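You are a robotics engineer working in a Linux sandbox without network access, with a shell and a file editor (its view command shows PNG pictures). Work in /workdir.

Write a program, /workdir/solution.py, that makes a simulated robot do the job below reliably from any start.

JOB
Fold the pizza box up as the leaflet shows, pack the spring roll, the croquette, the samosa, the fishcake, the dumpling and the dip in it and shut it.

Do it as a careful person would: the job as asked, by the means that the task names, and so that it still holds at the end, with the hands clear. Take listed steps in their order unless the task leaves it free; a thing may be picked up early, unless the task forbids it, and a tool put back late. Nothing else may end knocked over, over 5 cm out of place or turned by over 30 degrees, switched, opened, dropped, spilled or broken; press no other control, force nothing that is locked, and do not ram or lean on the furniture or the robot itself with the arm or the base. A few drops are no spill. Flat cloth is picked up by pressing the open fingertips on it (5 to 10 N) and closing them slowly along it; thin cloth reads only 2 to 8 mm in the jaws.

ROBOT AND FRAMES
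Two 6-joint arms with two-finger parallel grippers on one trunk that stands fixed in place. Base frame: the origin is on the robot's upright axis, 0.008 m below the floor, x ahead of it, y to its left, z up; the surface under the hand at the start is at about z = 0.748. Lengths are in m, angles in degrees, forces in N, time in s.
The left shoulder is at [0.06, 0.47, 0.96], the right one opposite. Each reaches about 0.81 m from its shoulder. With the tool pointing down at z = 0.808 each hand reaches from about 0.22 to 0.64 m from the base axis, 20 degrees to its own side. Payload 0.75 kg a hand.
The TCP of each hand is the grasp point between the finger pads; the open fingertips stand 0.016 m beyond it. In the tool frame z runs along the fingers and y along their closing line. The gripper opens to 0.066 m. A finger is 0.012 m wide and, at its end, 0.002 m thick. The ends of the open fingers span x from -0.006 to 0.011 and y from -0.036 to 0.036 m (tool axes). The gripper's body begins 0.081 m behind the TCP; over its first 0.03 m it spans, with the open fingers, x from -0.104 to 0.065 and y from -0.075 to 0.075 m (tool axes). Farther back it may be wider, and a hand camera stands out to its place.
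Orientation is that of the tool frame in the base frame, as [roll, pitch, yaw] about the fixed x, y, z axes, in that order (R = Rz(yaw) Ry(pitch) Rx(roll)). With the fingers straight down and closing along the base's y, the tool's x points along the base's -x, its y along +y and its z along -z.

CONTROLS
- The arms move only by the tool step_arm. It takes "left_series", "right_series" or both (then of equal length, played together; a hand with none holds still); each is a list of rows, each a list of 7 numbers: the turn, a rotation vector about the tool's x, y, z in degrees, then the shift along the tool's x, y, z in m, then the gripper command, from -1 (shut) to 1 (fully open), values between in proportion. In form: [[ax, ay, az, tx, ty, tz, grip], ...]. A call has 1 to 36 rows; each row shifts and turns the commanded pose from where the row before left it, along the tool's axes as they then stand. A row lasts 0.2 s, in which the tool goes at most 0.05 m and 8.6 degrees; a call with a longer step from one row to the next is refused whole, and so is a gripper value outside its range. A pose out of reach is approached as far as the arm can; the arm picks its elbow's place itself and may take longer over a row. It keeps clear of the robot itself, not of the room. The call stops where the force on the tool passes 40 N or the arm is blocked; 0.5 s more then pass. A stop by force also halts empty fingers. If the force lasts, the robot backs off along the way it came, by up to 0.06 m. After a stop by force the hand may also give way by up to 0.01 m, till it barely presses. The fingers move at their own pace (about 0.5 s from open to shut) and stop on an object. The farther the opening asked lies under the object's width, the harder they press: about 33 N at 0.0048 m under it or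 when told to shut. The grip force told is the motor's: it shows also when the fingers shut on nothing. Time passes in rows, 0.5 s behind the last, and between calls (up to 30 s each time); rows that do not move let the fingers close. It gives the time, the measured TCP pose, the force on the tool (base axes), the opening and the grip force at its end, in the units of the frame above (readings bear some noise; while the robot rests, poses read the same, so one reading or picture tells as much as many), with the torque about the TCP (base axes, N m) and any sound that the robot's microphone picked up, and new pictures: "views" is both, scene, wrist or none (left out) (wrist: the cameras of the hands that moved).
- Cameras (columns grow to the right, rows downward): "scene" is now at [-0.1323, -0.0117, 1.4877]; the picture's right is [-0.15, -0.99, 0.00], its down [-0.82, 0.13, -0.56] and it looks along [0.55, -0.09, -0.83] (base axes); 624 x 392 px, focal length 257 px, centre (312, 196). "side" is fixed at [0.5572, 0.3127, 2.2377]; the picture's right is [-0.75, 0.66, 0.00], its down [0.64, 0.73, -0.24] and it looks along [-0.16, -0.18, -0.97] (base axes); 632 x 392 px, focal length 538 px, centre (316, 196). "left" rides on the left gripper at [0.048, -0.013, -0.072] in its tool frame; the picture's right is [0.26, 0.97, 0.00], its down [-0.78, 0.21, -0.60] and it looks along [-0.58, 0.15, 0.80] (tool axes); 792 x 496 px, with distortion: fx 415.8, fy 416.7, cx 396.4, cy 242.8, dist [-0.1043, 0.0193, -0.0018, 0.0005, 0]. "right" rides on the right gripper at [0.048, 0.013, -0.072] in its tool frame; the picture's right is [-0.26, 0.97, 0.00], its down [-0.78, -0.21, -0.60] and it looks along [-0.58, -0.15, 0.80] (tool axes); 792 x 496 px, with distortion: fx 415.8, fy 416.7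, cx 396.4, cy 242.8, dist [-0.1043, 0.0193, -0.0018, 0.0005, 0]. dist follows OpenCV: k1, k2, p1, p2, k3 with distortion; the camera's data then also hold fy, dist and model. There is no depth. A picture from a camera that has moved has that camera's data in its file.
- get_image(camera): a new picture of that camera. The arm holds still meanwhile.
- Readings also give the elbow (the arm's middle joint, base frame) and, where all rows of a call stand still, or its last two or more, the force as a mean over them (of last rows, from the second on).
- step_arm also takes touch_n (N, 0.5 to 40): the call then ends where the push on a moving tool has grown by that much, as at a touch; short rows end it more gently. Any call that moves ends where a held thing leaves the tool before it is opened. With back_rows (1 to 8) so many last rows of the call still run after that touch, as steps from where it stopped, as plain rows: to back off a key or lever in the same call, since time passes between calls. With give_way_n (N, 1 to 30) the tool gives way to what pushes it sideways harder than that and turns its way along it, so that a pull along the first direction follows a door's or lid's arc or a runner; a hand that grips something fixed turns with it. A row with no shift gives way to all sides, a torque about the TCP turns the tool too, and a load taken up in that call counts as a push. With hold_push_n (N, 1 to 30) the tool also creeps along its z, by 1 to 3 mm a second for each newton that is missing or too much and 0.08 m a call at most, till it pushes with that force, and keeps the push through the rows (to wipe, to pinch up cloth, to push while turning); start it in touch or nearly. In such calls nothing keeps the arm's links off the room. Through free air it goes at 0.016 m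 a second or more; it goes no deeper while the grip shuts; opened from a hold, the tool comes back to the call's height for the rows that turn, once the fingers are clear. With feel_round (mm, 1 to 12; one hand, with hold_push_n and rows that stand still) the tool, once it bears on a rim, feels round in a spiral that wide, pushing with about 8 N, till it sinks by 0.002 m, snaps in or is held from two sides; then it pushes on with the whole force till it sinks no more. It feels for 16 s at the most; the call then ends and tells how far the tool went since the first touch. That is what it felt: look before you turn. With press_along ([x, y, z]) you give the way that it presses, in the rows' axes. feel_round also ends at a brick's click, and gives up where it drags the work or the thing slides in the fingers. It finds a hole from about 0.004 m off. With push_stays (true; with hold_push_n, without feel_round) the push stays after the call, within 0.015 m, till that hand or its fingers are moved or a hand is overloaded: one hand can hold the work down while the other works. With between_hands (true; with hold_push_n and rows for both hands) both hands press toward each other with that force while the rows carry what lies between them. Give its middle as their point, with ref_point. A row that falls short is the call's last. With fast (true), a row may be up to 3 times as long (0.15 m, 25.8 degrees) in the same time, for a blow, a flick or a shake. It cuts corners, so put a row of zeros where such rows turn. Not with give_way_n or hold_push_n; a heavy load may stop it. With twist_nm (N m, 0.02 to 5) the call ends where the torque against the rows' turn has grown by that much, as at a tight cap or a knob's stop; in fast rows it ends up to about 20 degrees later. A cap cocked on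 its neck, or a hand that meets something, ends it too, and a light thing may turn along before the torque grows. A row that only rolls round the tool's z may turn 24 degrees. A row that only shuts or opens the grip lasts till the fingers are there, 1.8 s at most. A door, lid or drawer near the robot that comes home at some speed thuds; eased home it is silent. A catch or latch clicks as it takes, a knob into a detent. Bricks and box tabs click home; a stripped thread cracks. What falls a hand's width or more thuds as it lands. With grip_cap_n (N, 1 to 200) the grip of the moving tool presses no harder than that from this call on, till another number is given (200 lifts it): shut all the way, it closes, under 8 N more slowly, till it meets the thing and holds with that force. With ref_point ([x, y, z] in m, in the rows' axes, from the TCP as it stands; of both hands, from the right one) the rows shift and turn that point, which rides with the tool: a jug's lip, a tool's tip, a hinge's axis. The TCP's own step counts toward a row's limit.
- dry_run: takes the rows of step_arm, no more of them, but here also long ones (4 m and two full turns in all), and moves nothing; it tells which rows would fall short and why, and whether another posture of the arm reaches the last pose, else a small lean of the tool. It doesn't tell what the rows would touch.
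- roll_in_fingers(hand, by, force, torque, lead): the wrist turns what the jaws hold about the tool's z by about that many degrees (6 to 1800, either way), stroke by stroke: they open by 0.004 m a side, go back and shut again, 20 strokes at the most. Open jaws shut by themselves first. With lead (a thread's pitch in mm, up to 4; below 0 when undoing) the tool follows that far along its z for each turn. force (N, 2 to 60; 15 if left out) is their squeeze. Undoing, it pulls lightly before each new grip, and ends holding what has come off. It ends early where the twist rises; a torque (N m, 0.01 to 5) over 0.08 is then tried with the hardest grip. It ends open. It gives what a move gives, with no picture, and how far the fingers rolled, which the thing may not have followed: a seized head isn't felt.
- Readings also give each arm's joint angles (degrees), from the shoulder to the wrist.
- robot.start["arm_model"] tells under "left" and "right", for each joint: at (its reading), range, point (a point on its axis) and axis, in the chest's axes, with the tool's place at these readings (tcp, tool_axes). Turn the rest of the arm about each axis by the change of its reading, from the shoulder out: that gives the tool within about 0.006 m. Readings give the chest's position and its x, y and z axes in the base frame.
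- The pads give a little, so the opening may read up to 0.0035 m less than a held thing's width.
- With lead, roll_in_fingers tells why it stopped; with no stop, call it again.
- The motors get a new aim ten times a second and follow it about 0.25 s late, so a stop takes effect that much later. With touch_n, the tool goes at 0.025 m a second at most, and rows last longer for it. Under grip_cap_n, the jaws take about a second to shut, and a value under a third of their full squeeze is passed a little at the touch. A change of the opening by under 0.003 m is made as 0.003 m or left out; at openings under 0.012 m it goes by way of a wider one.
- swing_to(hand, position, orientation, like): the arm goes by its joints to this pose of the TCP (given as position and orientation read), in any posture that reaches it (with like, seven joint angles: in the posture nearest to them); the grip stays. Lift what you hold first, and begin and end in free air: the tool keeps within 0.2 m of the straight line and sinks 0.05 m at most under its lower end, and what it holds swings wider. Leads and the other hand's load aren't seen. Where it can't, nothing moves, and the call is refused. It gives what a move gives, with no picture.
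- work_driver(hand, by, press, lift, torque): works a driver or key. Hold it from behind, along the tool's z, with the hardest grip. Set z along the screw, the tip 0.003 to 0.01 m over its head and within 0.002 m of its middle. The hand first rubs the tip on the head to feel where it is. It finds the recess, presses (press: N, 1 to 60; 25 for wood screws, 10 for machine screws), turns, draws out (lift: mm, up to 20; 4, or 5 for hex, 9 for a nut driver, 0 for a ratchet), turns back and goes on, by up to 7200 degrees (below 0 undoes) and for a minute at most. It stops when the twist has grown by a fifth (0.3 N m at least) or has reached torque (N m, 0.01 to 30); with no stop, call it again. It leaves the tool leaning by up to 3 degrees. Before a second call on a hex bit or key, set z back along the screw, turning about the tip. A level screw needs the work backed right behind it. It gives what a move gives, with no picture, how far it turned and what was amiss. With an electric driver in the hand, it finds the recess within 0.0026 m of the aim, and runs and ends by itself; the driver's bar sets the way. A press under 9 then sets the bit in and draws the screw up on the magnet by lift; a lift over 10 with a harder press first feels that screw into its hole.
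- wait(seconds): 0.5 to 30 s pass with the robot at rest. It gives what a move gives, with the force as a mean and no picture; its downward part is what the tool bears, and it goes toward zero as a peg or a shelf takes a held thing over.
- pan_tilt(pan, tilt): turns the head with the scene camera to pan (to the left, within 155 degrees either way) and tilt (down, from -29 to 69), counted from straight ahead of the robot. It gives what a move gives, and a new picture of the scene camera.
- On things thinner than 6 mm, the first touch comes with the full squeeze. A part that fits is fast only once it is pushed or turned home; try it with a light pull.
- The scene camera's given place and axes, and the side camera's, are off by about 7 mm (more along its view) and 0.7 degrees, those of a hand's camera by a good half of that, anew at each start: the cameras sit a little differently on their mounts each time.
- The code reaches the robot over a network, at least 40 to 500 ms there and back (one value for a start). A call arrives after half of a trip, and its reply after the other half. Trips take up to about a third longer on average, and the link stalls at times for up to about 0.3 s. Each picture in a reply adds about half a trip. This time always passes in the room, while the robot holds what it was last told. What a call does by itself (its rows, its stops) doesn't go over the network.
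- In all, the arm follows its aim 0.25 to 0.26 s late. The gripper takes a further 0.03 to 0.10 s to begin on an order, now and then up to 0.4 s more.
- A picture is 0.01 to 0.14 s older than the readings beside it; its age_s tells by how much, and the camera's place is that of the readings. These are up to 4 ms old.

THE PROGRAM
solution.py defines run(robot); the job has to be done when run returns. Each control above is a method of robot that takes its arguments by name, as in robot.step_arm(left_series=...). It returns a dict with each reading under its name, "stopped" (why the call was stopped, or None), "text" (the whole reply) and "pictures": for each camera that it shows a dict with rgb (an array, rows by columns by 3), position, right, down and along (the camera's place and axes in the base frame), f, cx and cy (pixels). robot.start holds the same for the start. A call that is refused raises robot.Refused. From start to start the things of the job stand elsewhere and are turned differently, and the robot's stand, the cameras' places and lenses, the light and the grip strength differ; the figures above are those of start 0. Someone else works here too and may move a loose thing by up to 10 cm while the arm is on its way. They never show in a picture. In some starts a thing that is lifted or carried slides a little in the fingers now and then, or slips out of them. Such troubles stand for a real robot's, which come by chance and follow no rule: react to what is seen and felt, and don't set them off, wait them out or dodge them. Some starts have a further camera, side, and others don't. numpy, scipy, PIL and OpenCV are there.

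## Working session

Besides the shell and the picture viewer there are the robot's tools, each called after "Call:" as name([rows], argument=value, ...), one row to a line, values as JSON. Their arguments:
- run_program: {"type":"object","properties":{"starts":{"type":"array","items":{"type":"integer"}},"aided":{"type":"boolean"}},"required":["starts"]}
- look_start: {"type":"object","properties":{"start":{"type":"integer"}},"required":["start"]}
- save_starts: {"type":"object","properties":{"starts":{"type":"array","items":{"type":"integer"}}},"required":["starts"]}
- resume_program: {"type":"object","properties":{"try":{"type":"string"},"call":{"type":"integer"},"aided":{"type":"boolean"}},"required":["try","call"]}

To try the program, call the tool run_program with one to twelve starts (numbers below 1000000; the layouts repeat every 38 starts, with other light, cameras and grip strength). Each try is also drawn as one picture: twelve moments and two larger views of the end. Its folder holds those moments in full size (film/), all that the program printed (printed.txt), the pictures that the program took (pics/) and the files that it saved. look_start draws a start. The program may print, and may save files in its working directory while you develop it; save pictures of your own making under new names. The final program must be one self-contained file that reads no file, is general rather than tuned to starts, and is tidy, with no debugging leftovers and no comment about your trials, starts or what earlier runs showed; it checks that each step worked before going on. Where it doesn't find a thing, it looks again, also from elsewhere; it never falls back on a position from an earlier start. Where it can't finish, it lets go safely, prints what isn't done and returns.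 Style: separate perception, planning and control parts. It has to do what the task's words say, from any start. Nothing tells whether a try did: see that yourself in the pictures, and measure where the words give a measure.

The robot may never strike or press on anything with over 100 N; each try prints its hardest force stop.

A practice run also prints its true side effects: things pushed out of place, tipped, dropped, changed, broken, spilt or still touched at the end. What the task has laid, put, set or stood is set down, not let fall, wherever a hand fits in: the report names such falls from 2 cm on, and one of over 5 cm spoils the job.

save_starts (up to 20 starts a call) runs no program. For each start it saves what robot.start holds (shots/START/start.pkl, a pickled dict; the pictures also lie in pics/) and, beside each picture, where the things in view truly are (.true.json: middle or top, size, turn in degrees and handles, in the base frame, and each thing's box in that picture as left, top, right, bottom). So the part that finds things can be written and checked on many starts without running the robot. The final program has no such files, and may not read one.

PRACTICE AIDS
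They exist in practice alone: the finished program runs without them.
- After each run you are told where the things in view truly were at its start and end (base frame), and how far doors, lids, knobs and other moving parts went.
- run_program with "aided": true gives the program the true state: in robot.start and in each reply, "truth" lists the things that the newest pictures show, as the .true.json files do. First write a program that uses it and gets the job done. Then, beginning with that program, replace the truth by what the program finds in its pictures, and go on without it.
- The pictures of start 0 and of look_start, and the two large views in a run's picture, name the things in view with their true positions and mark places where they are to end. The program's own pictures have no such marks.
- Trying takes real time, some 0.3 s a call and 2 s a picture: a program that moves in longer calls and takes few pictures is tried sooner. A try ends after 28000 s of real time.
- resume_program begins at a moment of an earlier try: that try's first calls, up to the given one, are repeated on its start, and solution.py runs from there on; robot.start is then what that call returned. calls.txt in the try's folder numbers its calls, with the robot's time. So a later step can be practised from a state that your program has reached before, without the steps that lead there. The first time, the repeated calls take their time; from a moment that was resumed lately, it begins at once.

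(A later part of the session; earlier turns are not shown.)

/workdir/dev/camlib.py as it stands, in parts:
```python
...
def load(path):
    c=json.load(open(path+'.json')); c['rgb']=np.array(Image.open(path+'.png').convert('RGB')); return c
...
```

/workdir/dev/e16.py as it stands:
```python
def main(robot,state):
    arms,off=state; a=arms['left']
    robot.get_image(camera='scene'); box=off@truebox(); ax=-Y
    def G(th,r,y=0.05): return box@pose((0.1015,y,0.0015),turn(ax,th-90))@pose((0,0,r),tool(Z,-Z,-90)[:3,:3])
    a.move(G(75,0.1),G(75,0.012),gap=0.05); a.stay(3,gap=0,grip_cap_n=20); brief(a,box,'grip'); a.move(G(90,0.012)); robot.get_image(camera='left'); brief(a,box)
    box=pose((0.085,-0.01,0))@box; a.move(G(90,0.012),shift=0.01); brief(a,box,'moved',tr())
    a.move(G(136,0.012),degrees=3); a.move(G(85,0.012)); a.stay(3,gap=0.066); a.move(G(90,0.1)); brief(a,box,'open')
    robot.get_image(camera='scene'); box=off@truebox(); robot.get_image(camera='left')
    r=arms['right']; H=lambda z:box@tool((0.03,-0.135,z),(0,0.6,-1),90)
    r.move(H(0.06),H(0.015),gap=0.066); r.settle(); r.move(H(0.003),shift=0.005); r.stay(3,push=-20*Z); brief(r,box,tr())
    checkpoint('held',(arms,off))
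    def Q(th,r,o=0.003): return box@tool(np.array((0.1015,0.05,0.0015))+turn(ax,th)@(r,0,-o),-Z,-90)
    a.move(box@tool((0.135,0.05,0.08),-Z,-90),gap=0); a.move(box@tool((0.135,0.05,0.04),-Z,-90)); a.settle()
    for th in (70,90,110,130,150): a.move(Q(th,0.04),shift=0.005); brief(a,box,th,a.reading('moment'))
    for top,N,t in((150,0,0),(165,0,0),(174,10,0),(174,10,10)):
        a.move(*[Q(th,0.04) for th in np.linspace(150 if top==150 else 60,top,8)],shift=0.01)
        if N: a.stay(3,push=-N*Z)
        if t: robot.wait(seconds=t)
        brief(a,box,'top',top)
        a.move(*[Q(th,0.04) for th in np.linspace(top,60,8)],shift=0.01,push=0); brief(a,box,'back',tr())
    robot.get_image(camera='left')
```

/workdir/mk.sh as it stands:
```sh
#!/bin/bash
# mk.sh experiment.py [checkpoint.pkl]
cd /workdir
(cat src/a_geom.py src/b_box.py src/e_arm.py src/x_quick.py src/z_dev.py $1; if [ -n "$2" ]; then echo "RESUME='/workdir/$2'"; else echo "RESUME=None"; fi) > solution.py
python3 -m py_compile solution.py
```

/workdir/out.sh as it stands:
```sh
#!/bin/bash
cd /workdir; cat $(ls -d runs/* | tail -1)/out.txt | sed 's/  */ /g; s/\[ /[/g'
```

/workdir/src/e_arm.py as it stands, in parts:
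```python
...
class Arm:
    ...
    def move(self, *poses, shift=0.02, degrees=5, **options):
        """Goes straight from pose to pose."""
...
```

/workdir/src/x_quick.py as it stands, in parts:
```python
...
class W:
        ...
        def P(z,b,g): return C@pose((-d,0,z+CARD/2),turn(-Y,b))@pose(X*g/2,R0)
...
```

```bash
cd /workdir; cat src/e_arm.py src/z_dev.py dev/e18.py
```

```text
# ---------------------------------------------------------------------------
# Control: one arm
# ---------------------------------------------------------------------------

JOINT_STIFFNESS = np.array([80, 220, 200, 80, 100, 20])  # N m a radian
MOST_ROWS = 36


class Setback(Exception):
    """A step could not be done."""


class Arm:
    """Moves the true fingertips of one soft arm, allowing for sag, friction and wanted forces."""

    def __init__(self, robot, side):
        self.robot, self.side, self.reply = robot, side, robot.start
        self.offsets = np.zeros(6)  # true joint angles less the read ones
        self.trim = np.zeros(6)  # what is left of the following error, learnt on the way
        self.heading = np.zeros(6)  # the way each joint last turned, from -1 to 1
        self.force, self.force_point = np.zeros(3), np.zeros(3)
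        self.gap = FULL_GAP
        self.goal = self.read_joints()
        lifted = forward(side, self.goal + self.give(self.goal)[0]) @ inverse(TIP)
        if np.linalg.norm(turn_vector(turn(Y, 180) @ lifted[:3, :3])) < 3:
            lifted[:3, :3] = turn(Y, 180)
        self.command = lifted

    def reading(self, name):
        return np.asarray(self.reply[f"{self.side}_{name}"], float)

    def read_joints(self):
        return np.delete(self.reading("joint angles"), 2) * JOINT_SIGN[self.side]

    @property
    def aim(self):
        return forward(self.side, self.goal + self.offsets)

    @property
    def tip(self):
        q = self.read_joints()
        tip = forward(self.side, q + self.offsets)
        tip[:3, 3] += self.reading("position") - (forward(self.side, q) @ inverse(TIP))[:3, 3]
        return tip

    def give(self, q):
        """Lead that each joint needs against the arm's weight and against its friction."""
        elbow, wrist, tip = arm_chain(self.side, q)
        weight = 8.7 * elbow + 8.9 * wrist + 2.9 * tip[:3, 3] - 20.5 * SHOULDER[self.side]
        load = weight @ turn(Z, q[0])[:, 0]
        return np.array([0, 0.4 - 0.24 * load, -0.3, 0, 0, 0]), np.array([0.33, 0.11 * load, 0.42, 0.05, 0.07, 0.3])

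    def rows_to(self, q, force, gap):
        """Rows that bring the read joint angles to q while the fingertips exert the force."""
        self.heading = np.clip(self.heading + (q - self.goal) / 0.25, -1, 1)
        self.goal = q
        sag, friction = self.give(q)
        lead = friction * self.heading
        if force.any():
            point = apply(forward(self.side, q), self.force_point)
            slopes = [apply(forward(self.side, q + step), self.force_point) - point for step in np.eye(6) / 100]
            push = np.degrees(np.array(slopes) @ force / np.radians(0.01) / JOINT_STIFFNESS)
            lead = push + np.where(lead * push < 0, lead * np.exp(-(push / friction) ** 2), lead)
        rows = []
        target = forward(self.side, q + sag + lead + self.trim) @ inverse(TIP)
        for step in between(self.command, target, 0.049, 8.5):
            change, self.command = inverse(self.command) @ step, step
            rows.append([*turn_vector(change[:3, :3]).tolist(), *change[:3, 3].tolist(), 2 * gap / FULL_GAP - 1])
        return rows

    def follow(self, path, gap=None, push=None, at=None, loaded=False, **options):
        """Goes through true joint angles; the push (N, base axes) is built up on the way."""
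        if gap is not None:
            self.gap = float(np.clip(gap, 0, FULL_GAP))
        if at is not None:
            self.force_point = np.asarray(at, float)
        forces = np.linspace(self.force, self.force if push is None else push * np.ones(3), len(path) + 1)[1:]
        steps = list(zip(path, forces))
        while steps:
            rows, sources = [], []
            for i, (q, self.force) in enumerate(steps):
                rows += self.rows_to(q - self.offsets, self.force, self.gap)
                sources += [i] * (len(rows) - len(sources))
                if len(rows) > MOST_ROWS - 4:
                    break
            self.reply = self.robot.step_arm(**{f"{self.side}_series": rows}, **options)
            trouble = [text for name, text in self.reply.items() if "out of reach" in name] or [self.reply["stopped"]]
            if not trouble[0]:
                steps = steps[sources[-1] + 1:]
                continue
            self.take_stock()
            if "left the tool" not in trouble[0] or loaded:
                self.force = np.zeros(3)
                raise Setback(f"the {self.side} arm was held up: {trouble[0]}")
            steps = steps[sources[min(int(re.search(r"row (\d+)", trouble[0])[1]), len(rows)) - 1]:]

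    def take_stock(self):
        """After a stop the robot commands the pose that it measures."""
        self.goal = self.read_joints()
        self.command = forward(self.side, self.goal) @ inverse(TIP)
        self.trim = np.zeros(6)

    def move(self, *poses, shift=0.02, degrees=5, **options):
        """Goes straight from pose to pose."""
        path, last = [], self.aim
        for target in poses:
            path += [joints_for(self.side, step) for step in between(last, target, shift, degrees)]
            last = target
        if any(q is None for q in path):
            raise Setback(f"a pose is out of the {self.side} arm's reach")
        self.follow(path, **options)

    def stay(self, rows=2, **options):
        self.follow([self.goal + self.offsets] * rows, **options)

    def settle(self, within=0.001):
        """Takes up the following error in free air."""
        for _ in range(4):
            if np.linalg.norm(self.tip[:3, 3] - self.aim[:3, 3]) < within:
                return
            lag = self.goal - self.read_joints()
            self.trim += lag * [0.8, 0.8, 0.8, 0.5, 0.5, 0.5]
            self.heading = np.clip(self.heading + lag / 0.15, -1, 1)
            self.stay(1)

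# ---- development harness ----
import pickle, builtins, time, traceback, base64, zlib
np.set_printoptions(precision=4, suppress=True, linewidth=200)
class Log:
    def __init__(s,robot):
        s.robot=robot; s.log=[]; s.start=robot.start; s.Refused=robot.Refused; s.add('start',{},robot.start)
    def add(s,n,k,r):
        s.log.append((n,k,{a:(b if a!='pictures' else {c:{x:y for x,y in p.items() if x!='rgb'} for c,p in b.items()}) for a,b in r.items()}))
        for c,p in r.get('pictures',{}).items(): cv2.imwrite('c%04d_%s.jpg'%(s.n(),c),p['rgb'][...,::-1],[cv2.IMWRITE_JPEG_QUALITY,97,cv2.IMWRITE_JPEG_SAMPLING_FACTOR,cv2.IMWRITE_JPEG_SAMPLING_FACTOR_444])
        if r.get('stopped'): dbg('STOPPED',r['stopped'])
        for a in r:
            if a not in s.start and not any(w in a for w in('joints allow','mean force','taken','would fall','stops so far','stopped in')): dbg('NOTE',a,r[a])
    def n(s): return len(s.log)-1+CALL0
    def truth(s): return {t['name'].replace('pizza box ',''):t for t in s.log[-1][2].get('truth',[])}
    def __getattr__(s,n):
        def f(**k):
            r=getattr(s.robot,n)(**k); s.add(n,k,r); return r
        return f
    def __reduce__(s): return (_thelog,())
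def _thelog(): return LOG
OUT=None
def dbg(*a):
    builtins.print('[%d]'%LOG.n() if LOG else '',*a,file=OUT,flush=True)
def tr():
    t=LOG.truth(); b=t.get('pizza box')
    return (f"box {b['centre']} y{b['yaw']} t{b['tilt']} " if b else '')+' '.join(''.join(w[0] for w in k.split())+'=%g'%v['now'] for k,v in t.items() if 'now' in v and abs(v['now'])>1.5)
class _P(pickle.Pickler):
    def persistent_id(s,o):
        if o is LOG: return 'LOG'
        if isinstance(o,type) and globals().get(o.__name__) is o and o.__module__==Log.__module__: return o.__name__
class _U(pickle.Unpickler):
    def persistent_load(s,i): return globals()[i]
def dump(name,state):
    with open(name,'wb') as f: _P(f).dump(state)
def checkpoint(name,state):
    dump('ck_%s.pkl'%name,(LOG.n(),state)); dbg('CHECKPOINT',name,tr())
LOG=None; CALL0=0
def run(robot):
    global LOG,OUT,CALL0
    OUT=open('out.txt','w'); LOG=Log(robot); state=None
    if RESUME: CALL0,state=_U(open(RESUME,'rb')).load()
    try: main(LOG,state)
    except Exception as e: dbg('EXC',[(f.name,f.lineno) for f in traceback.extract_tb(e.__traceback__)][1:],repr(e))
    finally: pickle.dump(LOG.log,open('log.pkl','wb'))
def main(robot,w):
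    L=w.arms['left']; carry(w,L,'far side',0.04,0.41,0.14,-4)
    for n,al,bm in(('near side',-0.04,40),):
        ratchet(w,L,n,al,bm); overfold(w,L,n,al,145,20); checkpoint(n.split()[0],w)
    for n in ('near front ear','far front ear','far back ear','near back ear'):
        if n=='far front ear': carry(w,L,'far side',0.04,0.38,0.15,0)
        ear(w,L,n,155,8)
    checkpoint('ears',w)
```

```bash
cd /workdir; cat src/x_quick.py
```

```text
HALF=[(0,-0.2127),(0.038,-0.2127),(0.041,-0.2155),(0.072,-0.2155),(0.075,-0.2127),(0.0965,-0.2127),(0.0985,-0.165),(0.1055,-0.162),(0.142,-0.162),(0.1515,-0.142),(0.1515,-0.1032),(0.1529,-0.1032),(0.1529,0.1032),(0.1515,0.1032),(0.1515,0.141),(0.142,0.1605),(0.1055,0.1605),(0.104,0.1645),(0.113,0.1695),(0.122,0.178),(0.132,0.193),(0.141,0.21),(0.141,0.337),(0.098,0.353),(0.098,0.36),(0.093,0.36),(0.083,0.403),(0,0.403)]
MOUNT={s:inverse(TIP)@pose((0.0484,-0.0127*k,-0.0725),axes((-0.5767,0.1527*k,0.8026),np.array((0.2559*k,0.9667,0)))) for s,k in zip(HANDS,(1,-1))}
def proj(c,cam,P):
    Q=(P-cam[:3,3])@cam[:3,:3]; z=np.maximum(Q[...,2],1e-4); x=Q[...,0]/z;y=Q[...,1]/z
    if 'dist' in c:
        k1,k2,p1,p2,k3=c['dist']; r2=np.minimum(x*x+y*y,9); g=1+k1*r2+k2*r2*r2
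        x,y=x*g+2*p1*x*y+p2*(r2+2*x*x),y*g+p1*(r2+2*y*y)+2*p2*x*y
    return np.stack([c['f']*x+c['cx'],c.get('fy',c['f'])*y+c['cy']],-1)
def samples():
    H=np.array(HALF); poly=np.vstack([H,H[-2:0:-1]*[-1,1]]);P=[];N=[]
    for a,b in zip(poly,np.roll(poly,-1,0)):
        L=np.linalg.norm(b-a); d=(b-a)/L
        if L>0.012:
            for s in np.arange(0.004,L-0.003,0.005): P.append([*(a+d*s),0.003]); N.append([d[1],-d[0],0])
    return np.array(P),np.array(N)
def normals(c,cam,P,T,N):
    uv=proj(c,cam,P); n=unit((proj(c,cam,P+1e-4*T)-uv)[:,::-1]*[1,-1]); return uv,n*np.sign(np.sum(n*(proj(c,cam,P+1e-3*N)-uv),1))[:,None]
def fitview(c,cam):
    P,N=samples(); f=cv2.GaussianBlur(c['rgb'].astype(np.float32),(0,0),1.0)+4; ch,lum=np.log(f[...,0]/f[...,2]),f.mean(2)
    dark=cv2.dilate((lum<0.45*np.percentile(lum,70)).astype(np.uint8),np.ones((3,3))); dark=cv2.dilate(cv2.morphologyEx(dark,cv2.MORPH_OPEN,np.ones((11,11))),np.ones((7,7)))
    for rg in (50,40,25,12,6,4):
        uv,n=normals(c,cam,P,np.cross(Z,N),N); s=np.arange(-rg-2,rg+2.1,0.5); G=uv[:,None]+n[:,None]*s[None,:,None]
        v=map_coordinates(ch,[G[...,1],G[...,0]],order=1); bad=map_coordinates(dark,[G[...,1],G[...,0]],order=0,cval=1)>0
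        g=v[:,:-8]-v[:,8:]; g[bad[:,:-8]|bad[:,8:]]=0; k=g.argmax(1); ok=(g.max(1)>0.12)&(k>0)&(k<g.shape[1]-1)&(apply(inverse(cam),P)[:,2]>0.03)
        w=np.maximum(g-0.7*g.max(1)[:,None],0)*(abs(np.arange(g.shape[1])-k[:,None])<7); tgt=uv+n*((w*s[4:-4]).sum(1)/(w.sum(1)+1e-9))[:,None]
        def res(x): return np.r_[np.sum((proj(c,cam@small_pose(x),P[ok])-tgt[ok])*n[ok],1),x[:3]/0.06*rg/8,x[3:]/0.01*rg/8]
        x=least_squares(res,np.zeros(6),loss='cauchy',f_scale=rg/5,x_scale=0.01).x; k=np.where(ok)[0][abs(res(x)[:-6])<2]; cam=cam@small_pose(x)
    return cam,P[k],tgt[k],n[k]
def fitfingers(c,h,gap):
    x0,x1,t,a,b,cc,d=-0.0022,0.0075,0.0024,0.275,0.06,0.294,0.166; E=[]
    for s in(1,-1):
        S=np.array([1,s,1]); o=np.array([-0.0027,gap/2,0])
        for p,q,n in(([x0+.001,0,0],[x1-.001,0,0],6),([x0-a*.002,b*.002,-.002],[x0-a*.03,b*.03,-.03],8),([x1+cc*.002,t+d*.002,-.002],[x1+cc*.025,t+d*.025,-.025],8)):
            P=np.linspace((o+p)*S,(o+q)*S,n); E.append(np.c_[P,np.tile(unit(P[-1]-P[0]),(n,1)),unit(P-(o+[0.002,0.002,-0.015])*S)])
    E=np.vstack(E); lum=cv2.GaussianBlur(c['rgb'].astype(np.float32).mean(2),(0,0),0.8); x=np.zeros(6)
    for rg in(35,20,8,4,3):
        uv,n=normals(c,MOUNT[h]@small_pose(x),E[:,:3],E[:,3:6],E[:,6:]); s=np.arange(-rg-2,rg+2.1,0.5); G=uv[:,None]+n[:,None]*s[None,:,None]; v=map_coordinates(lum,[G[...,1],G[...,0]],order=1)
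        g=v[:,8:]-v[:,:-8]; k=(g/(v[:,:-8]+10)).argmax(1); g=g*(abs(np.arange(g.shape[1])-k[:,None])<7); w=np.maximum(g-0.7*g.max(1)[:,None],0); tgt=uv+n*((w*s[4:-4]).sum(1)/(w.sum(1)+1e-9))[:,None]
        x=least_squares(lambda x:np.r_[np.sum((proj(c,MOUNT[h]@small_pose(x),E[:,:3])-tgt)*n,1),x[:3]/.003,x[3:]/.004],x,loss='soft_l1',f_scale=rg/6,x_scale=0.01).x
    return x,E[:,:3],tgt,n
def calibrate(arms,box,views):
    def B(x): return box@flat_pose(*x[:3],x[3])
    def res(x):
        out=[]
        for h,q,c,P,tgt,n in views:
            y=x[4+12*HANDS.index(h):][:12]; out.append(np.sum((proj(c,inverse(B(x))@forward(h,q+y[:6])@MOUNT[h]@small_pose(y[6:]),P)-tgt)*n,1)/6)
        for h in HANDS:
            y=x[4+12*HANDS.index(h):][:12]; _,P,tgt,n=arms[h].fing
            out+=[np.sum((proj(LOG.start['pictures'][h],MOUNT[h]@small_pose(y[6:]),P)-tgt)*n,1)/3,y/[.8,.6,.8,2.5,2.5,2.5,.005,.005,.005,.004,.004,.004]]
        return np.concatenate(out+[x[:4]/[.001,.001,.001,.3]])
    x=least_squares(res,np.zeros(28),x_scale='jac').x; dbg('cal',x[:4],x[4:16],x[16:],res(x).std()*6)
    for h in HANDS: y=x[4+12*HANDS.index(h):][:12]; a=arms[h]; a.offsets=y[:6]; a.mount=y[6:]
    return B(x)
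def tool(p,z,yaw): return pose(p,axes(z,turn(Z,yaw)@-X))
def setup(robot):
    arms={h:Arm(robot,h) for h in HANDS}; b=robot.truth()['pizza box']; box=pose(Z*b['foot_top_z'][0])@truebox(); views=[]
    for h,a in arms.items(): a.fing=fitfingers(robot.start['pictures'][h],h,0.066); a.mount=a.fing[0]
    arms['right'].move(tool((0.3,-0.35,1.0),-Z,0))
    for h,L in(('left',[((-0.08,0,0.22),(-.3,0,-1),0),((-0.06,0.12,0.12),(-.3,0,-1),0),((-0.02,0.0,0.12),-Z,-90),((0.0,0.05,0.1),-Z,-160),((-0.04,-0.05,0.1),(.5,0,-1),0),((-0.08,0.25,0.25),-Z,0)]),
               ('right',[((-0.06,-0.14,0.22),(-.2,.3,-1),0),((-0.03,-0.12,0.12),(0,.3,-1),50),((0,-0.07,0.09),(0,.8,-1),90),((0.0,-0.09,0.1),(.2,.5,-1),150),((-0.08,-0.25,0.2),-Z,70)])):
        for p,z,yaw in L:
            a=arms[h]; a.move(*[box@tool(p,z,yaw)]*2,shift=0.04,degrees=8); c=robot.get_image(camera=h)['pictures'][h]; cam,*o=fitview(c,inverse(box)@a.tip@MOUNT[h]@small_pose(a.mount)); views.append((h,a.read_joints(),c,*o))
    return arms,calibrate(arms,box,views)
def truebox():
    th=LOG.truth(); M={'front wall':(0,-.1067),'left side':(-.1015,0),'right side':(.1015,0),'back wall':(0,.1066),'wall top':(0,-.1578),'inner wall':(0,-.1644),'lid':(0,.158),'lid flap':(0,.36)}
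    A=[0j]+[complex(*M[k]) for k in M if k in th];B=[complex(*th['pizza box']['centre'][:2])]+[complex(*th[k]['pivot'][:2]) for k in M if k in th];A=np.array(A);B=np.array(B)
    a=np.angle(np.sum((B-B.mean())*np.conj(A-A.mean()))+0.004*np.exp(1j*np.radians(th['pizza box']['yaw']))); o=B.mean()-A.mean()*np.exp(1j*a)
    return flat_pose(o.real,o.imag,0,np.degrees(a))
def brief(a,box,*x):
    dbg(a.side[0],*x,(apply(inverse(box),a.aim[:3,3])*1e3).round().astype(int),((a.tip[:3,3]-a.aim[:3,3])@box[:3,:3]*1e3).round().astype(int),'F',np.round(a.reading('wrist_force')).astype(int),'gap %.1f f %.1f'%(a.reading('finger_gap')*1e3,a.reading('finger_force')),tr().split(' t',1)[-1])
def tname(n): return n.replace('near','left').replace('far','right').replace('wing','lid wing')
class W:
    def __init__(s,arms,box): s.arms=arms; s.off=box@inverse(truebox()); s.box=Box(box)
    def look(s,cam='scene'):
        for c in ('scene',cam):
            LOG.get_image(camera=c); t=LOG.truth()
            if c=='scene': s.box.frame=s.off@truebox()@pose(Z*CARD/2)
            for n in PANELS:
                if tname(n) in t: s.box.angles[n]=t[tname(n)]['now']
            if cam=='scene': break
        return s.box
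def spin(a,T):
    c=[T,T@pose(rotation=turn(Z,180))]; q=[joints_for(a.side,t) for t in c]
    return 0 if abs(q[0][5])<=abs(q[1][5]) else 180
def goto(a,T,h=0.12,**k):
    z=max(T[2,3],0.745+h); up=a.aim.copy(); up[2,3]=max(z,up[2,3]); a.move(up,**k); U=T.copy(); U[2,3]=z
    q0,q1=a.goal+a.offsets,joints_for(a.side,U); a.follow(np.linspace(q0,q1,int(abs(q1-q0).max()/6)+2)[1:]); a.move(T)
def ratchet(w,a,name,along,bm,stop=99):
    wd=PANELS[name].width; gap=lambda:float(a.reading('finger_gap'))
    for cycle in range(7):
        box=w.look(a.side); th=box.angles[name]; C=box.crease_frame(name,0)@pose(Y*along); reach=wd*np.cos(np.radians(th))+0.0015*np.sin(np.radians(th)); d=0.062-reach
        if th>stop: return
        R0=axes(-Z,Y); R0=R0@turn(Z,spin(a,C@pose(rotation=R0))); e=-X@R0
        def P(z,b,g): return C@pose((-d,0,z+CARD/2),turn(-Y,b))@pose(X*g/2,R0)
        (goto if cycle==0 else Arm.move)(a,P(0.05,-2.5,0.066),gap=0.066); a.move(P(0.012,-2.5,0.066)); a.settle(); LOG.get_image(camera=a.side)
        a.move(P(0,-2.5,0.066),shift=0.005); a.stay(3,push=-25*Z,at=e*0.033)
        a.move(*[P(0,-2.5,0.062)]*2,gap=0.055,grip_cap_n=15 if th<8 else 11)
        for b in np.linspace(-2.5,bm,5)[1:]:
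            g=gap(); a.move(P(0,b,g-0.001),degrees=4,at=e*g/2,gap=g-0.007)
            if gap()<g-0.005: break
        brief(a,C,round(b))
        if gap()<g-0.005 and th>15:
            for i in range(8):
                g=gap(); a.move(P(0,b,max(g-0.01,0)),gap=g-0.012,at=e*g/2,push=-15*Z)
                if gap()>g-0.003 or gap()<0.025: break
            if gap()<0.025:
                a.move(P(0.004,b,gap()),push=0); a.stay(3,gap=0,grip_cap_n=15); brief(a,C,'grip'); a.move(P(0.004,0,0.025)); a.stay(2,gap=0.066); a.move(P(0.07,0,0.066)); return
        a.move(P(0,b,gap()+0.004),gap=gap()+0.004); a.move(P(0,b,0.066),gap=0.066,push=0)
        a.move(P(0.05,0,0.066)); brief(a,C,'free',a.trim.round(1))
def overfold(w,a,name,along,top,hold):
    box=w.look(a.side); wd=PANELS[name].width; R0=axes(-X,Y); R0=R0@turn(Z,spin(a,box.crease_frame(name,90)@pose(Y*along,R0)))
    G=lambda th,r:box.crease_frame(name,th)@pose((r,along,0),R0)
    th=box.angles[name]; C=box.crease_frame(name,90); out=wd*np.cos(np.radians(th))/2; S=lambda r:C@pose((r,along,-out),R0)
    a.move(S(0.07),S(0.006),gap=0.066); a.move(G(90,0.006),gap=0,grip_cap_n=15,shift=0.004); a.stay(5); brief(a,C,'grip')
    a.move(G(125,0.008),degrees=4); a.move(G(80,0.008)); a.stay(2,gap=0.02); r=wd-0.02
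    a.move(G(75,r),shift=0.006); a.stay(3,gap=0,grip_cap_n=25); brief(a,C,'regrip')
    a.move(*[G(t,r) for t in np.linspace(75,top,14)]); brief(a,C,'top'); LOG.wait(seconds=hold)
    a.move(*[G(t,r) for t in np.linspace(top,82,10)]); a.stay(2,gap=0.03); a.move(G(90,0.07)); brief(a,C,'done',tr())
def ear(w,a,name,top,hold):
    box=w.look(a.side); up=np.sign(box.crease_frame(name,0)[2,1]); R0=axes(-up*Y,X); R0=R0@turn(Z,spin(a,box.crease_frame(name,75)@pose(rotation=R0))); par=PANELS[name].parent
    G=lambda th,h,b=box:b.crease_frame(name,th)@pose((0.04,up*h,0),R0)
    goto(a,G(0,0.045),gap=0.03); a.move(G(0,0.005)); a.settle(); a.stay(3,gap=0,grip_cap_n=20); LOG.get_image(camera=a.side); brief(a,box.frame,'grip')
    b=box.folded({par:88}); a.move(*[G(t,0.005,b) for t in np.linspace(0,top,28)],degrees=8); brief(a,box.frame,'top',tr()); LOG.wait(seconds=hold)
    a.move(*[G(t,0.005,b) for t in np.linspace(top,82,10)],degrees=8); a.stay(2,gap=0.03); a.move(G(82,0.045)); brief(a,box.frame,'done',tr())
def carry(w,a,name,along,x,y,yaw):
    box=w.look(a.side); R0=axes(-X,Y); R0=R0@turn(Z,spin(a,box.crease_frame(name,90)@pose(Y*along,R0)))
    G=lambda b,r:b.crease_frame(name,87)@pose((r,along,0),R0)
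    goto(a,G(box,0.07),gap=0.04); a.move(G(box,0.015)); a.settle(); a.stay(4,gap=0,grip_cap_n=20); new=box.placed(flat_pose(x,y,box.frame[2,3],yaw))
    a.move(*[G(box.placed(f),0.015) for f in between(box.frame,new.frame,0.01,2)]); a.stay(2,gap=0.04); a.move(G(new,0.07)); dbg(tr())
```

View /workdir/start0/pics/000_scene.png

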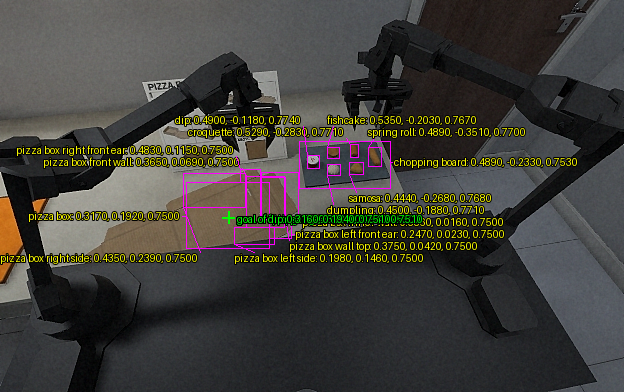

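```bash
cd /workdir; ls runs/021_start8 runs/021_start8/film | head -80; ls pics | head -100; ./out.sh
```

```text
runs/021_start8:
c0156_scene.jpg
c0157_left.jpg
c0170_scene.jpg
c0171_left.jpg
c0177_left.jpg
calls.txt
film
film.png
log.pkl
out.txt
pics
printed.txt
solution.py

runs/021_start8/film:
00_206s.png
01_206s.png
02_207s.png
03_207s.png
04_220s.png
05_220s.png
06_222s.png
07_222s.png
08_235s.png
09_235s.png
10_241s.png
11_241s.png
[169] box [0.408, 0.14, 0.745] y-3.0 t0 rs=84.3
[184] l 40 [11 0 19] [4 1 1] F [-7 4 33] gap 50.4 f 7.1 0 ls=45.7 rs=84.1
[185] STOPPED stopped in row 1 (left hand): the force on the tool passed its limit at 49 N (the readings are from after the stop); the commanded pose is now the measured one
[185] EXC [('main', 502), ('ratchet', 432), ('move', 311), ('follow', 294)] Setback('the left arm was held up: stopped in row 1 (left hand): the force on the tool passed its limit at 49 N (the readings are from after the stop); the commanded pose is now the measured one')
```

View /workdir/runs/021_start8/film.png

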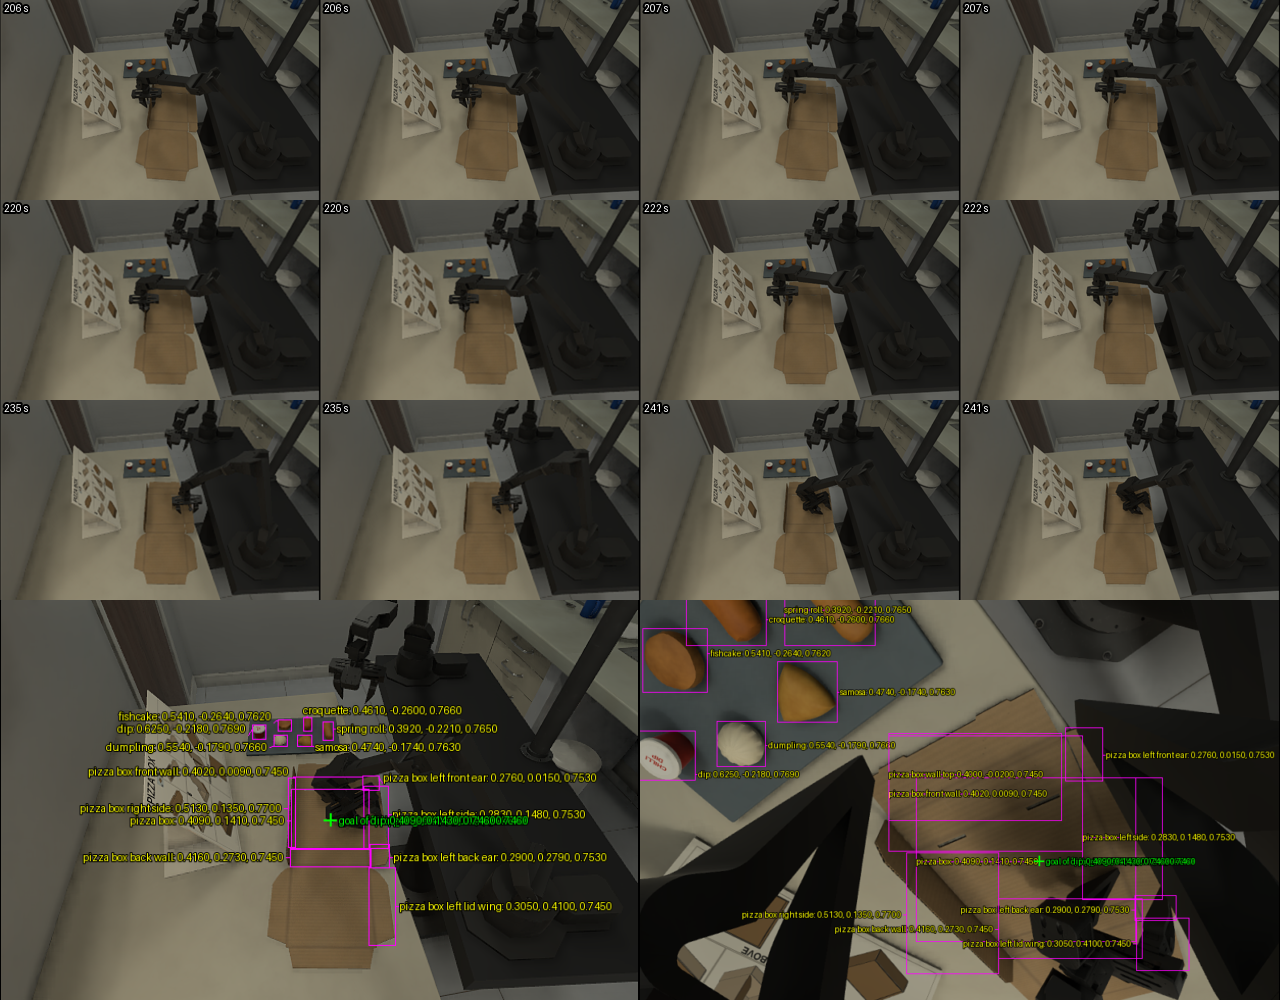

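```bash
cd /workdir; ls /tmp/*.png 2>/dev/null | head -50; cat shots/8/pics/000_scene.true.json | head -c 5000
```

```text
/tmp/m.png
/tmp/m2.png
{"time_s": 0.0, "things": [{"name": "pizza box", "centre": [0.416, 0.12, 0.745], "size": [0.203, 0.213, 0.003], "yaw": -4.0, "tilt": 0, "foot_top_z": [0.743, 0.746], "box": [280, 179, 356, 238]}, {"name": "spring roll", "centre": [0.392, -0.221, 0.765], "size": [0.085, 0.027, 0.024], "yaw": -85.0, "tilt": 0, "foot_top_z": [0.753, 0.777], "box": [315, 119, 325, 137]}, {"name": "pizza box inside", "top": [0.416, 0.122, 0.746], "size": [0.176, 0.176], "yaw": -4.0}, {"name": "croquette", "centre": [0.461, -0.26, 0.766], "size": [0.056, 0.029, 0.026], "yaw": -94.0, "tilt": 0, "foot_top_z": [0.753, 0.779], "box": [296, 115, 304, 128]}, {"name": "samosa", "centre": [0.474, -0.174, 0.763], "size": [0.052, 0.051, 0.02], "yaw": -79.0, "tilt": 0, "foot_top_z": [0.753, 0.774], "box": [290, 132, 304, 143]}, {"name": "fishcake", "centre": [0.541, -0.264, 0.762], "size": [0.048, 0.047, 0.018], "yaw": -89.0, "tilt": 0, "foot_top_z": [0.753, 0.771], "box": [271, 117, 284, 128]}, {"name": "dumpling", "centre": [0.554, -0.179, 0.766], "size": [0.044, 0.044, 0.026], "yaw": -97.0, "tilt": 0, "foot_top_z": [0.753, 0.779], "box": [267, 132, 280, 143]}, {"name": "dip", "centre": [0.625, -0.218, 0.769], "size": [0.044, 0.044, 0.031], "yaw": -74.0, "tilt": 0, "foot_top_z": [0.753, 0.784], "box": [246, 122, 259, 136]}, {"name": "pizza box left front ear", "centre": [0.28, -0.002, 0.745], "handles": [[0.288, -0.026, 0.745]], "moves": "turns", "axis": [-1.0, 0.08, 0.0], "pivot": [0.281, 0.027, 0.745], "now": -0.0, "shut_open": [90.0, 0.0], "box": [352, 168, 368, 182]}, {"name": "pizza box left side", "centre": [0.289, 0.13, 0.745], "moves": "turns", "axis":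 [0.08, 1.0, 0.0], "pivot": [0.315, 0.128, 0.745], "now": 0.0, "shut_open": [90.0, 0.0], "box": [352, 182, 374, 238]}, {"name": "pizza box front wall", "centre": [0.406, -0.012, 0.745], "moves": "turns", "axis": [-1.0, 0.08, 0.0], "pivot": [0.408, 0.014, 0.745], "now": -0.0, "shut_open": [90.0, 0.0], "box": [286, 168, 352, 181]}, {"name": "chopping board", "centre": [0.51, -0.219, 0.748], "size": [0.19, 0.31, 0.01], "yaw": -89.0, "tilt": 0, "foot_top_z": [0.743, 0.753], "box": [240, 114, 333, 153]}, {"name": "pizza box wall top", "centre": [0.404, -0.04, 0.745], "moves": "turns", "axis": [-1.0, 0.08, 0.0], "pivot": [0.404, -0.037, 0.745], "now": -0.0, "shut_open": [90.0, 0.0], "box": [289, 167, 350, 169]}, {"name": "pizza box inner wall", "centre": [0.402, -0.069, 0.745], "handles": [[0.401, -0.086, 0.745]], "moves": "turns", "axis": [-1.0, 0.08, 0.0], "pivot": [0.404, -0.044, 0.745], "now": 0.0, "shut_open": [90.0, 0.0], "box": [289, 156, 350, 168]}, {"name": "pizza box left back ear", "centre": [0.3, 0.261, 0.745], "handles": [[0.312, 0.282, 0.745]], "moves": "turns", "axis": [1.0, -0.08, 0.0], "pivot": [0.297, 0.233, 0.745], "now": 0.0, "shut_open": [90.0, 0.0], "box": [356, 237, 375, 257]}, {"name": "pizza box right front ear", "centre": [0.533, -0.022, 0.745], "handles": [[0.527, -0.044, 0.745]], "moves": "turns", "axis": [-1.0, 0.08, 0.0], "pivot": [0.536, 0.008, 0.745], "now": -0.0, "shut_open": [90.0, 0.0], "box": [271, 166, 287, 180]}]}
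```

```bash
cd /workdir; python3 - <<'E'
s=open('src/x_quick.py').read()
s=s.replace("a.move(P(0,b,gap()+0.004),gap=gap()+0.004); a.move(P(0,b,0.066),gap=0.066,push=0)","a.move(P(0.002,b,0.066),gap=0.066,push=0)").replace("push=-25*Z","push=-23*Z")
open('src/x_quick.py','w').write(s)
E
./mk.sh dev/e18.py runs/019_start8/ck_far.pkl
```

```text
(no output)
```

Call:
resume_program(try="019_start8", call=155, aided=true)

```text
start 8: the program ran to its end; ended at 242 s after 31 calls; force stops 1, the hardest at 47 N; side effects: none; picture: runs/022_start8/film.png
truly, at the start (base frame, m): pizza box middle [0.416, 0.12, 0.745], turned -4.0 degrees; spring roll middle [0.392, -0.221, 0.765], turned -85.0 degrees; pizza box inside top [0.416, 0.122, 0.746], turned -4.0 degrees; croquette middle [0.461, -0.26, 0.766], turned -94.0 degrees; samosa middle [0.474, -0.174, 0.763], turned -79.0 degrees; fishcake middle [0.541, -0.264, 0.762], turned -89.0 degrees; dumpling middle [0.554, -0.179, 0.766], turned -97.0 degrees; dip middle [0.625, -0.218, 0.769], turned -74.0 degrees; pizza box left front ear middle [0.28, -0.002, 0.745], turned to -0.0 degrees (shut 90.0, open 0.0); pizza box left side middle [0.289, 0.13, 0.745], turned to 0.0 degrees (shut 90.0, open 0.0); pizza box front wall middle [0.406, -0.012, 0.745], turned to -0.0 degrees (shut 90.0, open 0.0); chopping board middle [0.51, -0.219, 0.748], turned -89.0 degrees; pizza box wall top middle [0.404, -0.04, 0.745], turned to -0.0 degrees (shut 90.0, open 0.0); pizza box inner wall middle [0.402, -0.069, 0.745], turned to 0.0 degrees (shut 90.0, open 0.0); pizza box left back ear middle [0.3, 0.261, 0.745], turned to 0.0 degrees (shut 90.0, open 0.0); pizza box right front ear middle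 [0.533, -0.022, 0.745], turned to -0.0 degrees (shut 90.0, open 0.0)
truly, at the end (base frame, m): pizza box middle [0.411, 0.139, 0.745], turned -3.0 degrees; spring roll middle [0.392, -0.221, 0.765], turned -85.0 degrees; pizza box inside top [0.411, 0.141, 0.746], turned -3.0 degrees; croquette middle [0.461, -0.26, 0.766], turned -94.0 degrees; samosa middle [0.474, -0.174, 0.763], turned -79.0 degrees; fishcake middle [0.541, -0.264, 0.762], turned -89.0 degrees; dumpling middle [0.554, -0.179, 0.766], turned -97.0 degrees; dip middle [0.625, -0.218, 0.769], turned -74.0 degrees; pizza box left side middle [0.285, 0.147, 0.753], turned to 18.4 degrees (shut 90.0, open 0.0); pizza box left back ear middle [0.293, 0.278, 0.753], turned to 0.6 degrees (shut 90.0, open 0.0); pizza box back wall middle [0.418, 0.271, 0.745], turned to 0.1 degrees (shut 90.0, open 0.0); pizza box left front ear middle [0.277, 0.014, 0.753], turned to 0.0 degrees (shut 90.0, open 0.0); pizza box front wall middle [0.403, 0.007, 0.745], turned to 0.1 degrees (shut 90.0, open 0.0); pizza box right side middle [0.515, 0.133, 0.77], turned to 84.1 degrees (shut 90.0, open 0.0); pizza box left lid wing middle [0.309, 0.408, 0.745], turned to 0.2 degrees (shut 90.0, open 0.0); pizza box wall top middle [0.401, -0.022, 0.745], turned to 0.0 degrees (shut 90.0, open 0.0)
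truly, parts that move: pizza box left front ear turns from 90 (shut) to 0 (open) degrees: -0 at the start, -0 to -0 on the way, 0 at the end; pizza box left side turns from 90 (shut) to 0 (open) degrees: 0 at the start, 0 to 44.7 on the way, 18.4 at the end; pizza box front wall turns from 90 (shut) to 0 (open) degrees: -0 at the start, -0 to 0.1 on the way, 0.1 at the end; pizza box wall top turns from 90 (shut) to 0 (open) degrees: -0 at the start, -0 to -0 on the way, 0 at the end; pizza box inner wall turns from 90 (shut) to 0 (open) degrees: 0 at the start, 0 to 0 on the way, 0 at the end; pizza box left back ear turns from 90 (shut) to 0 (open) degrees: 0 at the start, 0 to 0.6 on the way, 0.6 at the end; pizza box right front ear turns from 90 (shut) to 0 (open) degrees: -0 at the start, -1.2 to -0 on the way, -1.1 at the end; pizza box right side turns from 90 (shut) to 0 (open) degrees: 83 at the start, 83 to 86.6 on the way, 84.1 at the end
```

```bash
cd /workdir; ./out.sh
```

```text
[169] box [0.405, 0.14, 0.745] y-4.0 t0 rs=84.3
[185] l 40 [11 0 19] [4 1 1] F [-10 5 30] gap 50.4 f 4.0 0 ls=44.7 rs=84.1
[186] STOPPED stopped in row 1 (left hand): the force on the tool passed its limit at 47 N (the readings are from after the stop); the commanded pose is now the measured one
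[186] EXC [('main', 502), ('ratchet', 432), ('move', 311), ('follow', 294)] Setback('the left arm was held up: stopped in row 1 (left hand): the force on the tool passed its limit at 47 N (the readings are from after the stop); the commanded pose is now the measured one')
```

```bash
cd /workdir; python3 - <<'E'
s=open('src/x_quick.py').read()
s=s.replace("a.move(P(0.002,b,0.066),gap=0.066,push=0)","a.move(P(0.003,b,gap()+0.002),gap=gap()+0.002,push=0); a.move(P(0.003,b,0.066),gap=0.066)")
open('src/x_quick.py','w').write(s)
E
./mk.sh dev/e18.py runs/019_start8/ck_far.pkl
```

```text
(no output)
```

Call:
resume_program(try="019_start8", call=155, aided=true)

```text
start 8: the program ran to its end; ended at 242 s after 32 calls; force stops 1, the hardest at 40 N; side effects: none; picture: runs/023_start8/film.png
truly, at the start (base frame, m): pizza box middle [0.416, 0.12, 0.745], turned -4.0 degrees; spring roll middle [0.392, -0.221, 0.765], turned -85.0 degrees; pizza box inside top [0.416, 0.122, 0.746], turned -4.0 degrees; croquette middle [0.461, -0.26, 0.766], turned -94.0 degrees; samosa middle [0.474, -0.174, 0.763], turned -79.0 degrees; fishcake middle [0.541, -0.264, 0.762], turned -89.0 degrees; dumpling middle [0.554, -0.179, 0.766], turned -97.0 degrees; dip middle [0.625, -0.218, 0.769], turned -74.0 degrees; pizza box left front ear middle [0.28, -0.002, 0.745], turned to -0.0 degrees (shut 90.0, open 0.0); pizza box left side middle [0.289, 0.13, 0.745], turned to 0.0 degrees (shut 90.0, open 0.0); pizza box front wall middle [0.406, -0.012, 0.745], turned to -0.0 degrees (shut 90.0, open 0.0); chopping board middle [0.51, -0.219, 0.748], turned -89.0 degrees; pizza box wall top middle [0.404, -0.04, 0.745], turned to -0.0 degrees (shut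 90.0, open 0.0); pizza box inner wall middle [0.402, -0.069, 0.745], turned to 0.0 degrees (shut 90.0, open 0.0); pizza box left back ear middle [0.3, 0.261, 0.745], turned to 0.0 degrees (shut 90.0, open 0.0); pizza box right front ear middle [0.533, -0.022, 0.745], turned to -0.0 degrees (shut 90.0, open 0.0)
truly, at the end (base frame, m): pizza box middle [0.409, 0.141, 0.745], turned -3.0 degrees; spring roll middle [0.392, -0.221, 0.765], turned -85.0 degrees; pizza box inside top [0.409, 0.143, 0.746], turned -3.0 degrees; croquette middle [0.461, -0.26, 0.766], turned -94.0 degrees; samosa middle [0.474, -0.174, 0.763], turned -79.0 degrees; fishcake middle [0.541, -0.264, 0.762], turned -89.0 degrees; dumpling middle [0.554, -0.179, 0.766], turned -97.0 degrees; dip middle [0.625, -0.218, 0.769], turned -74.0 degrees; pizza box left side middle [0.283, 0.147, 0.75], turned to 13.3 degrees (shut 90.0, open 0.0); pizza box left back ear middle [0.289, 0.278, 0.751], turned to 0.6 degrees (shut 90.0, open 0.0); pizza box back wall middle [0.415, 0.273, 0.745], turned to 0.0 degrees (shut 90.0, open 0.0); pizza box left front ear middle [0.277, 0.014, 0.75], turned to 0.0 degrees (shut 90.0, open 0.0); pizza box front wall middle [0.403, 0.009, 0.745], turned to 0.2 degrees (shut 90.0, open 0.0); pizza box right side middle [0.513, 0.136, 0.77], turned to 84.1 degrees (shut 90.0, open 0.0); pizza box left lid wing middle [0.304, 0.409, 0.745], turned to 0.2 degrees (shut 90.0, open 0.0); pizza box wall top middle [0.402, -0.02, 0.745], turned to -0.0 degrees (shut 90.0, open 0.0)
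truly, parts that move: pizza box left front ear turns from 90 (shut) to 0 (open) degrees: -0 at the start, -0 to -0 on the way, 0 at the end; pizza box left side turns from 90 (shut) to 0 (open) degrees: 0 at the start, 0 to 36.9 on the way, 13.3 at the end; pizza box front wall turns from 90 (shut) to 0 (open) degrees: -0 at the start, -0 to 0.2 on the way, 0.2 at the end; pizza box wall top turns from 90 (shut) to 0 (open) degrees: -0 at the start, -0 to -0 on the way, -0 at the end; pizza box inner wall turns from 90 (shut) to 0 (open) degrees: 0 at the start, 0 to 0 on the way, 0 at the end; pizza box left back ear turns from 90 (shut) to 0 (open) degrees: 0 at the start, 0 to 0.6 on the way, 0.6 at the end; pizza box right front ear turns from 90 (shut) to 0 (open) degrees: -0 at the start, -1.2 to -0 on the way, -1.2 at the end; pizza box right side turns from 90 (shut) to 0 (open) degrees: 83 at the start, 83 to 86.8 on the way, 84.1 at the end
```

```bash
cd /workdir; ./out.sh
```

```text
[169] box [0.405, 0.14, 0.745] y-4.0 t0 rs=84.3
[187] STOPPED stopped in row 2 (left hand): the force on the tool passed its limit at 40 N (the readings are from after the stop); the commanded pose is now the measured one
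[187] EXC [('main', 502), ('ratchet', 423), ('move', 311), ('follow', 294)] Setback('the left arm was held up: stopped in row 2 (left hand): the force on the tool passed its limit at 40 N (the readings are from after the stop); the commanded pose is now the measured one')
```

```bash
cd /workdir; sed -n 423p solution.py | cut -c1-200; cat > calls.py <<'E'
import pickle,sys,glob,numpy as np
np.set_printoptions(precision=1,suppress=True,linewidth=200)
d=sys.argv[1] if len(sys.argv)>1 and sys.argv[1]!='-' else sorted(glob.glob('runs/*'))[-1]
L=pickle.load(open(d+'/log.pkl','rb')); a=int(sys.argv[2]) if len(sys.argv)>2 else -12; b=int(sys.argv[3]) if len(sys.argv)>3 else None
for i,(n,k,r) in list(enumerate(L))[a:b]:
    if n!='step_arm': print(i,n,k); continue
    for h in('left','right'):
        if h+'_series' in k:
            R=np.array(k[h+'_series']); print(i,h[0],len(R),'p',(np.array(r[h+'_position'])*1e3).round().astype(int),'o',np.array(r[h+'_orientation']).round().astype(int),'F',np.array(r[h+'_wrist_force']).round().astype(int),'g%.1f/%.1f f%.1f'%(r[h+'_finger_gap']*1e3,(R[-1,6]+1)*33,r[h+'_finger_force']),'q',np.delete(np.array(r[h+'_joint angles']),2).round().astype(int),(r['stopped'] or '')[:60])
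E
python3 calls.py - -16 | sed 's/  */ /g; s/\[ /[/g'
```

```text
            g=gap(); a.move(P(0,b,g-0.001),degrees=4,at=e*g/2,gap=g-0.007)
17 l 3 p [514 176 882] o [-174 2 86] F [0 0 -3] g66.0/66.0 f0.1 q [32 47 51 4 86 -62] 
18 l 11 p [279 194 878] o [-180 0 88] F [4 -3 -1] g66.0/66.0 f0.1 q [51 9 115 0 56 -41] 
19 l 4 p [280 192 808] o [-180 0 88] F [1 0 2] g66.0/66.0 f0.2 q [52 18 118 0 44 -41] 
20 l 2 p [280 193 770] o [-180 -1 88] F [2 -1 2] g66.0/66.0 f0.1 q [52 24 119 -1 37 -40] 
21 l 1 p [283 191 771] o [180 0 88] F [-2 3 1] g66.0/66.0 f0.1 q [52 24 119 -1 37 -40] 
22 l 1 p [284 192 770] o [180 0 89] F [-2 0 -1] g66.0/66.0 f0.1 q [51 24 119 -1 37 -39] 
23 l 1 p [285 190 773] o [180 0 88] F [1 -1 -3] g66.0/66.0 f0.0 q [51 24 119 -1 38 -40] 
24 l 1 p [285 188 774] o [180 0 88] F [0 0 1] g66.0/66.0 f0.1 q [51 24 119 0 37 -40] 
25 get_image {'camera': 'left'}
26 l 3 p [286 189 761] o [179 0 88] F [-1 0 2] g66.0/66.0 f0.1 q [51 26 119 -1 35 -40] 
27 l 3 p [286 190 761] o [179 0 88] F [1 -1 26] g66.0/66.0 f0.1 q [51 26 119 -1 35 -40] 
28 l 2 p [287 190 761] o [179 0 88] F [-2 2 28] g61.9/55.0 f13.7 q [51 26 118 -1 35 -40] 
29 l 3 p [289 187 769] o [-170 1 88] F [-4 2 28] g61.2/54.9 f15.4 q [47 28 112 10 47 -53] 
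30 l 3 p [293 184 775] o [-159 1 88] F [-5 2 28] g58.8/54.2 f10.7 q [43 33 104 17 60 -60] 
31 l 3 p [297 183 780] o [-148 1 87] F [-7 2 29] g55.2/51.8 f9.7 q [40 38 96 21 73 -64] 
32 l 3 p [296 182 782] o [-146 1 87] F [3 -2 -2] g54.5/48.2 f0.2 q [40 39 94 21 75 -64] stopped in row 2 (left hand): the force on the tool passed i
```

```bash
cd /workdir; python3 - <<'E'
s=open('src/x_quick.py').read()
s=s.replace("degrees=4,at=e*g/2,gap=g-0.007)","degrees=3,at=e*g/2,gap=g-0.007,push=-np.interp(b,[0,10,20],[20,18,14])*Z,grip_cap_n=11 if b<12 else 8.5)").replace("push=-23*Z","push=-20*Z").replace("grip_cap_n=15 if th<8 else 11","grip_cap_n=13 if th<8 else 10")
open('src/x_quick.py','w').write(s)
E
./mk.sh dev/e18.py runs/019_start8/ck_far.pkl
```

```text
(no output)
```

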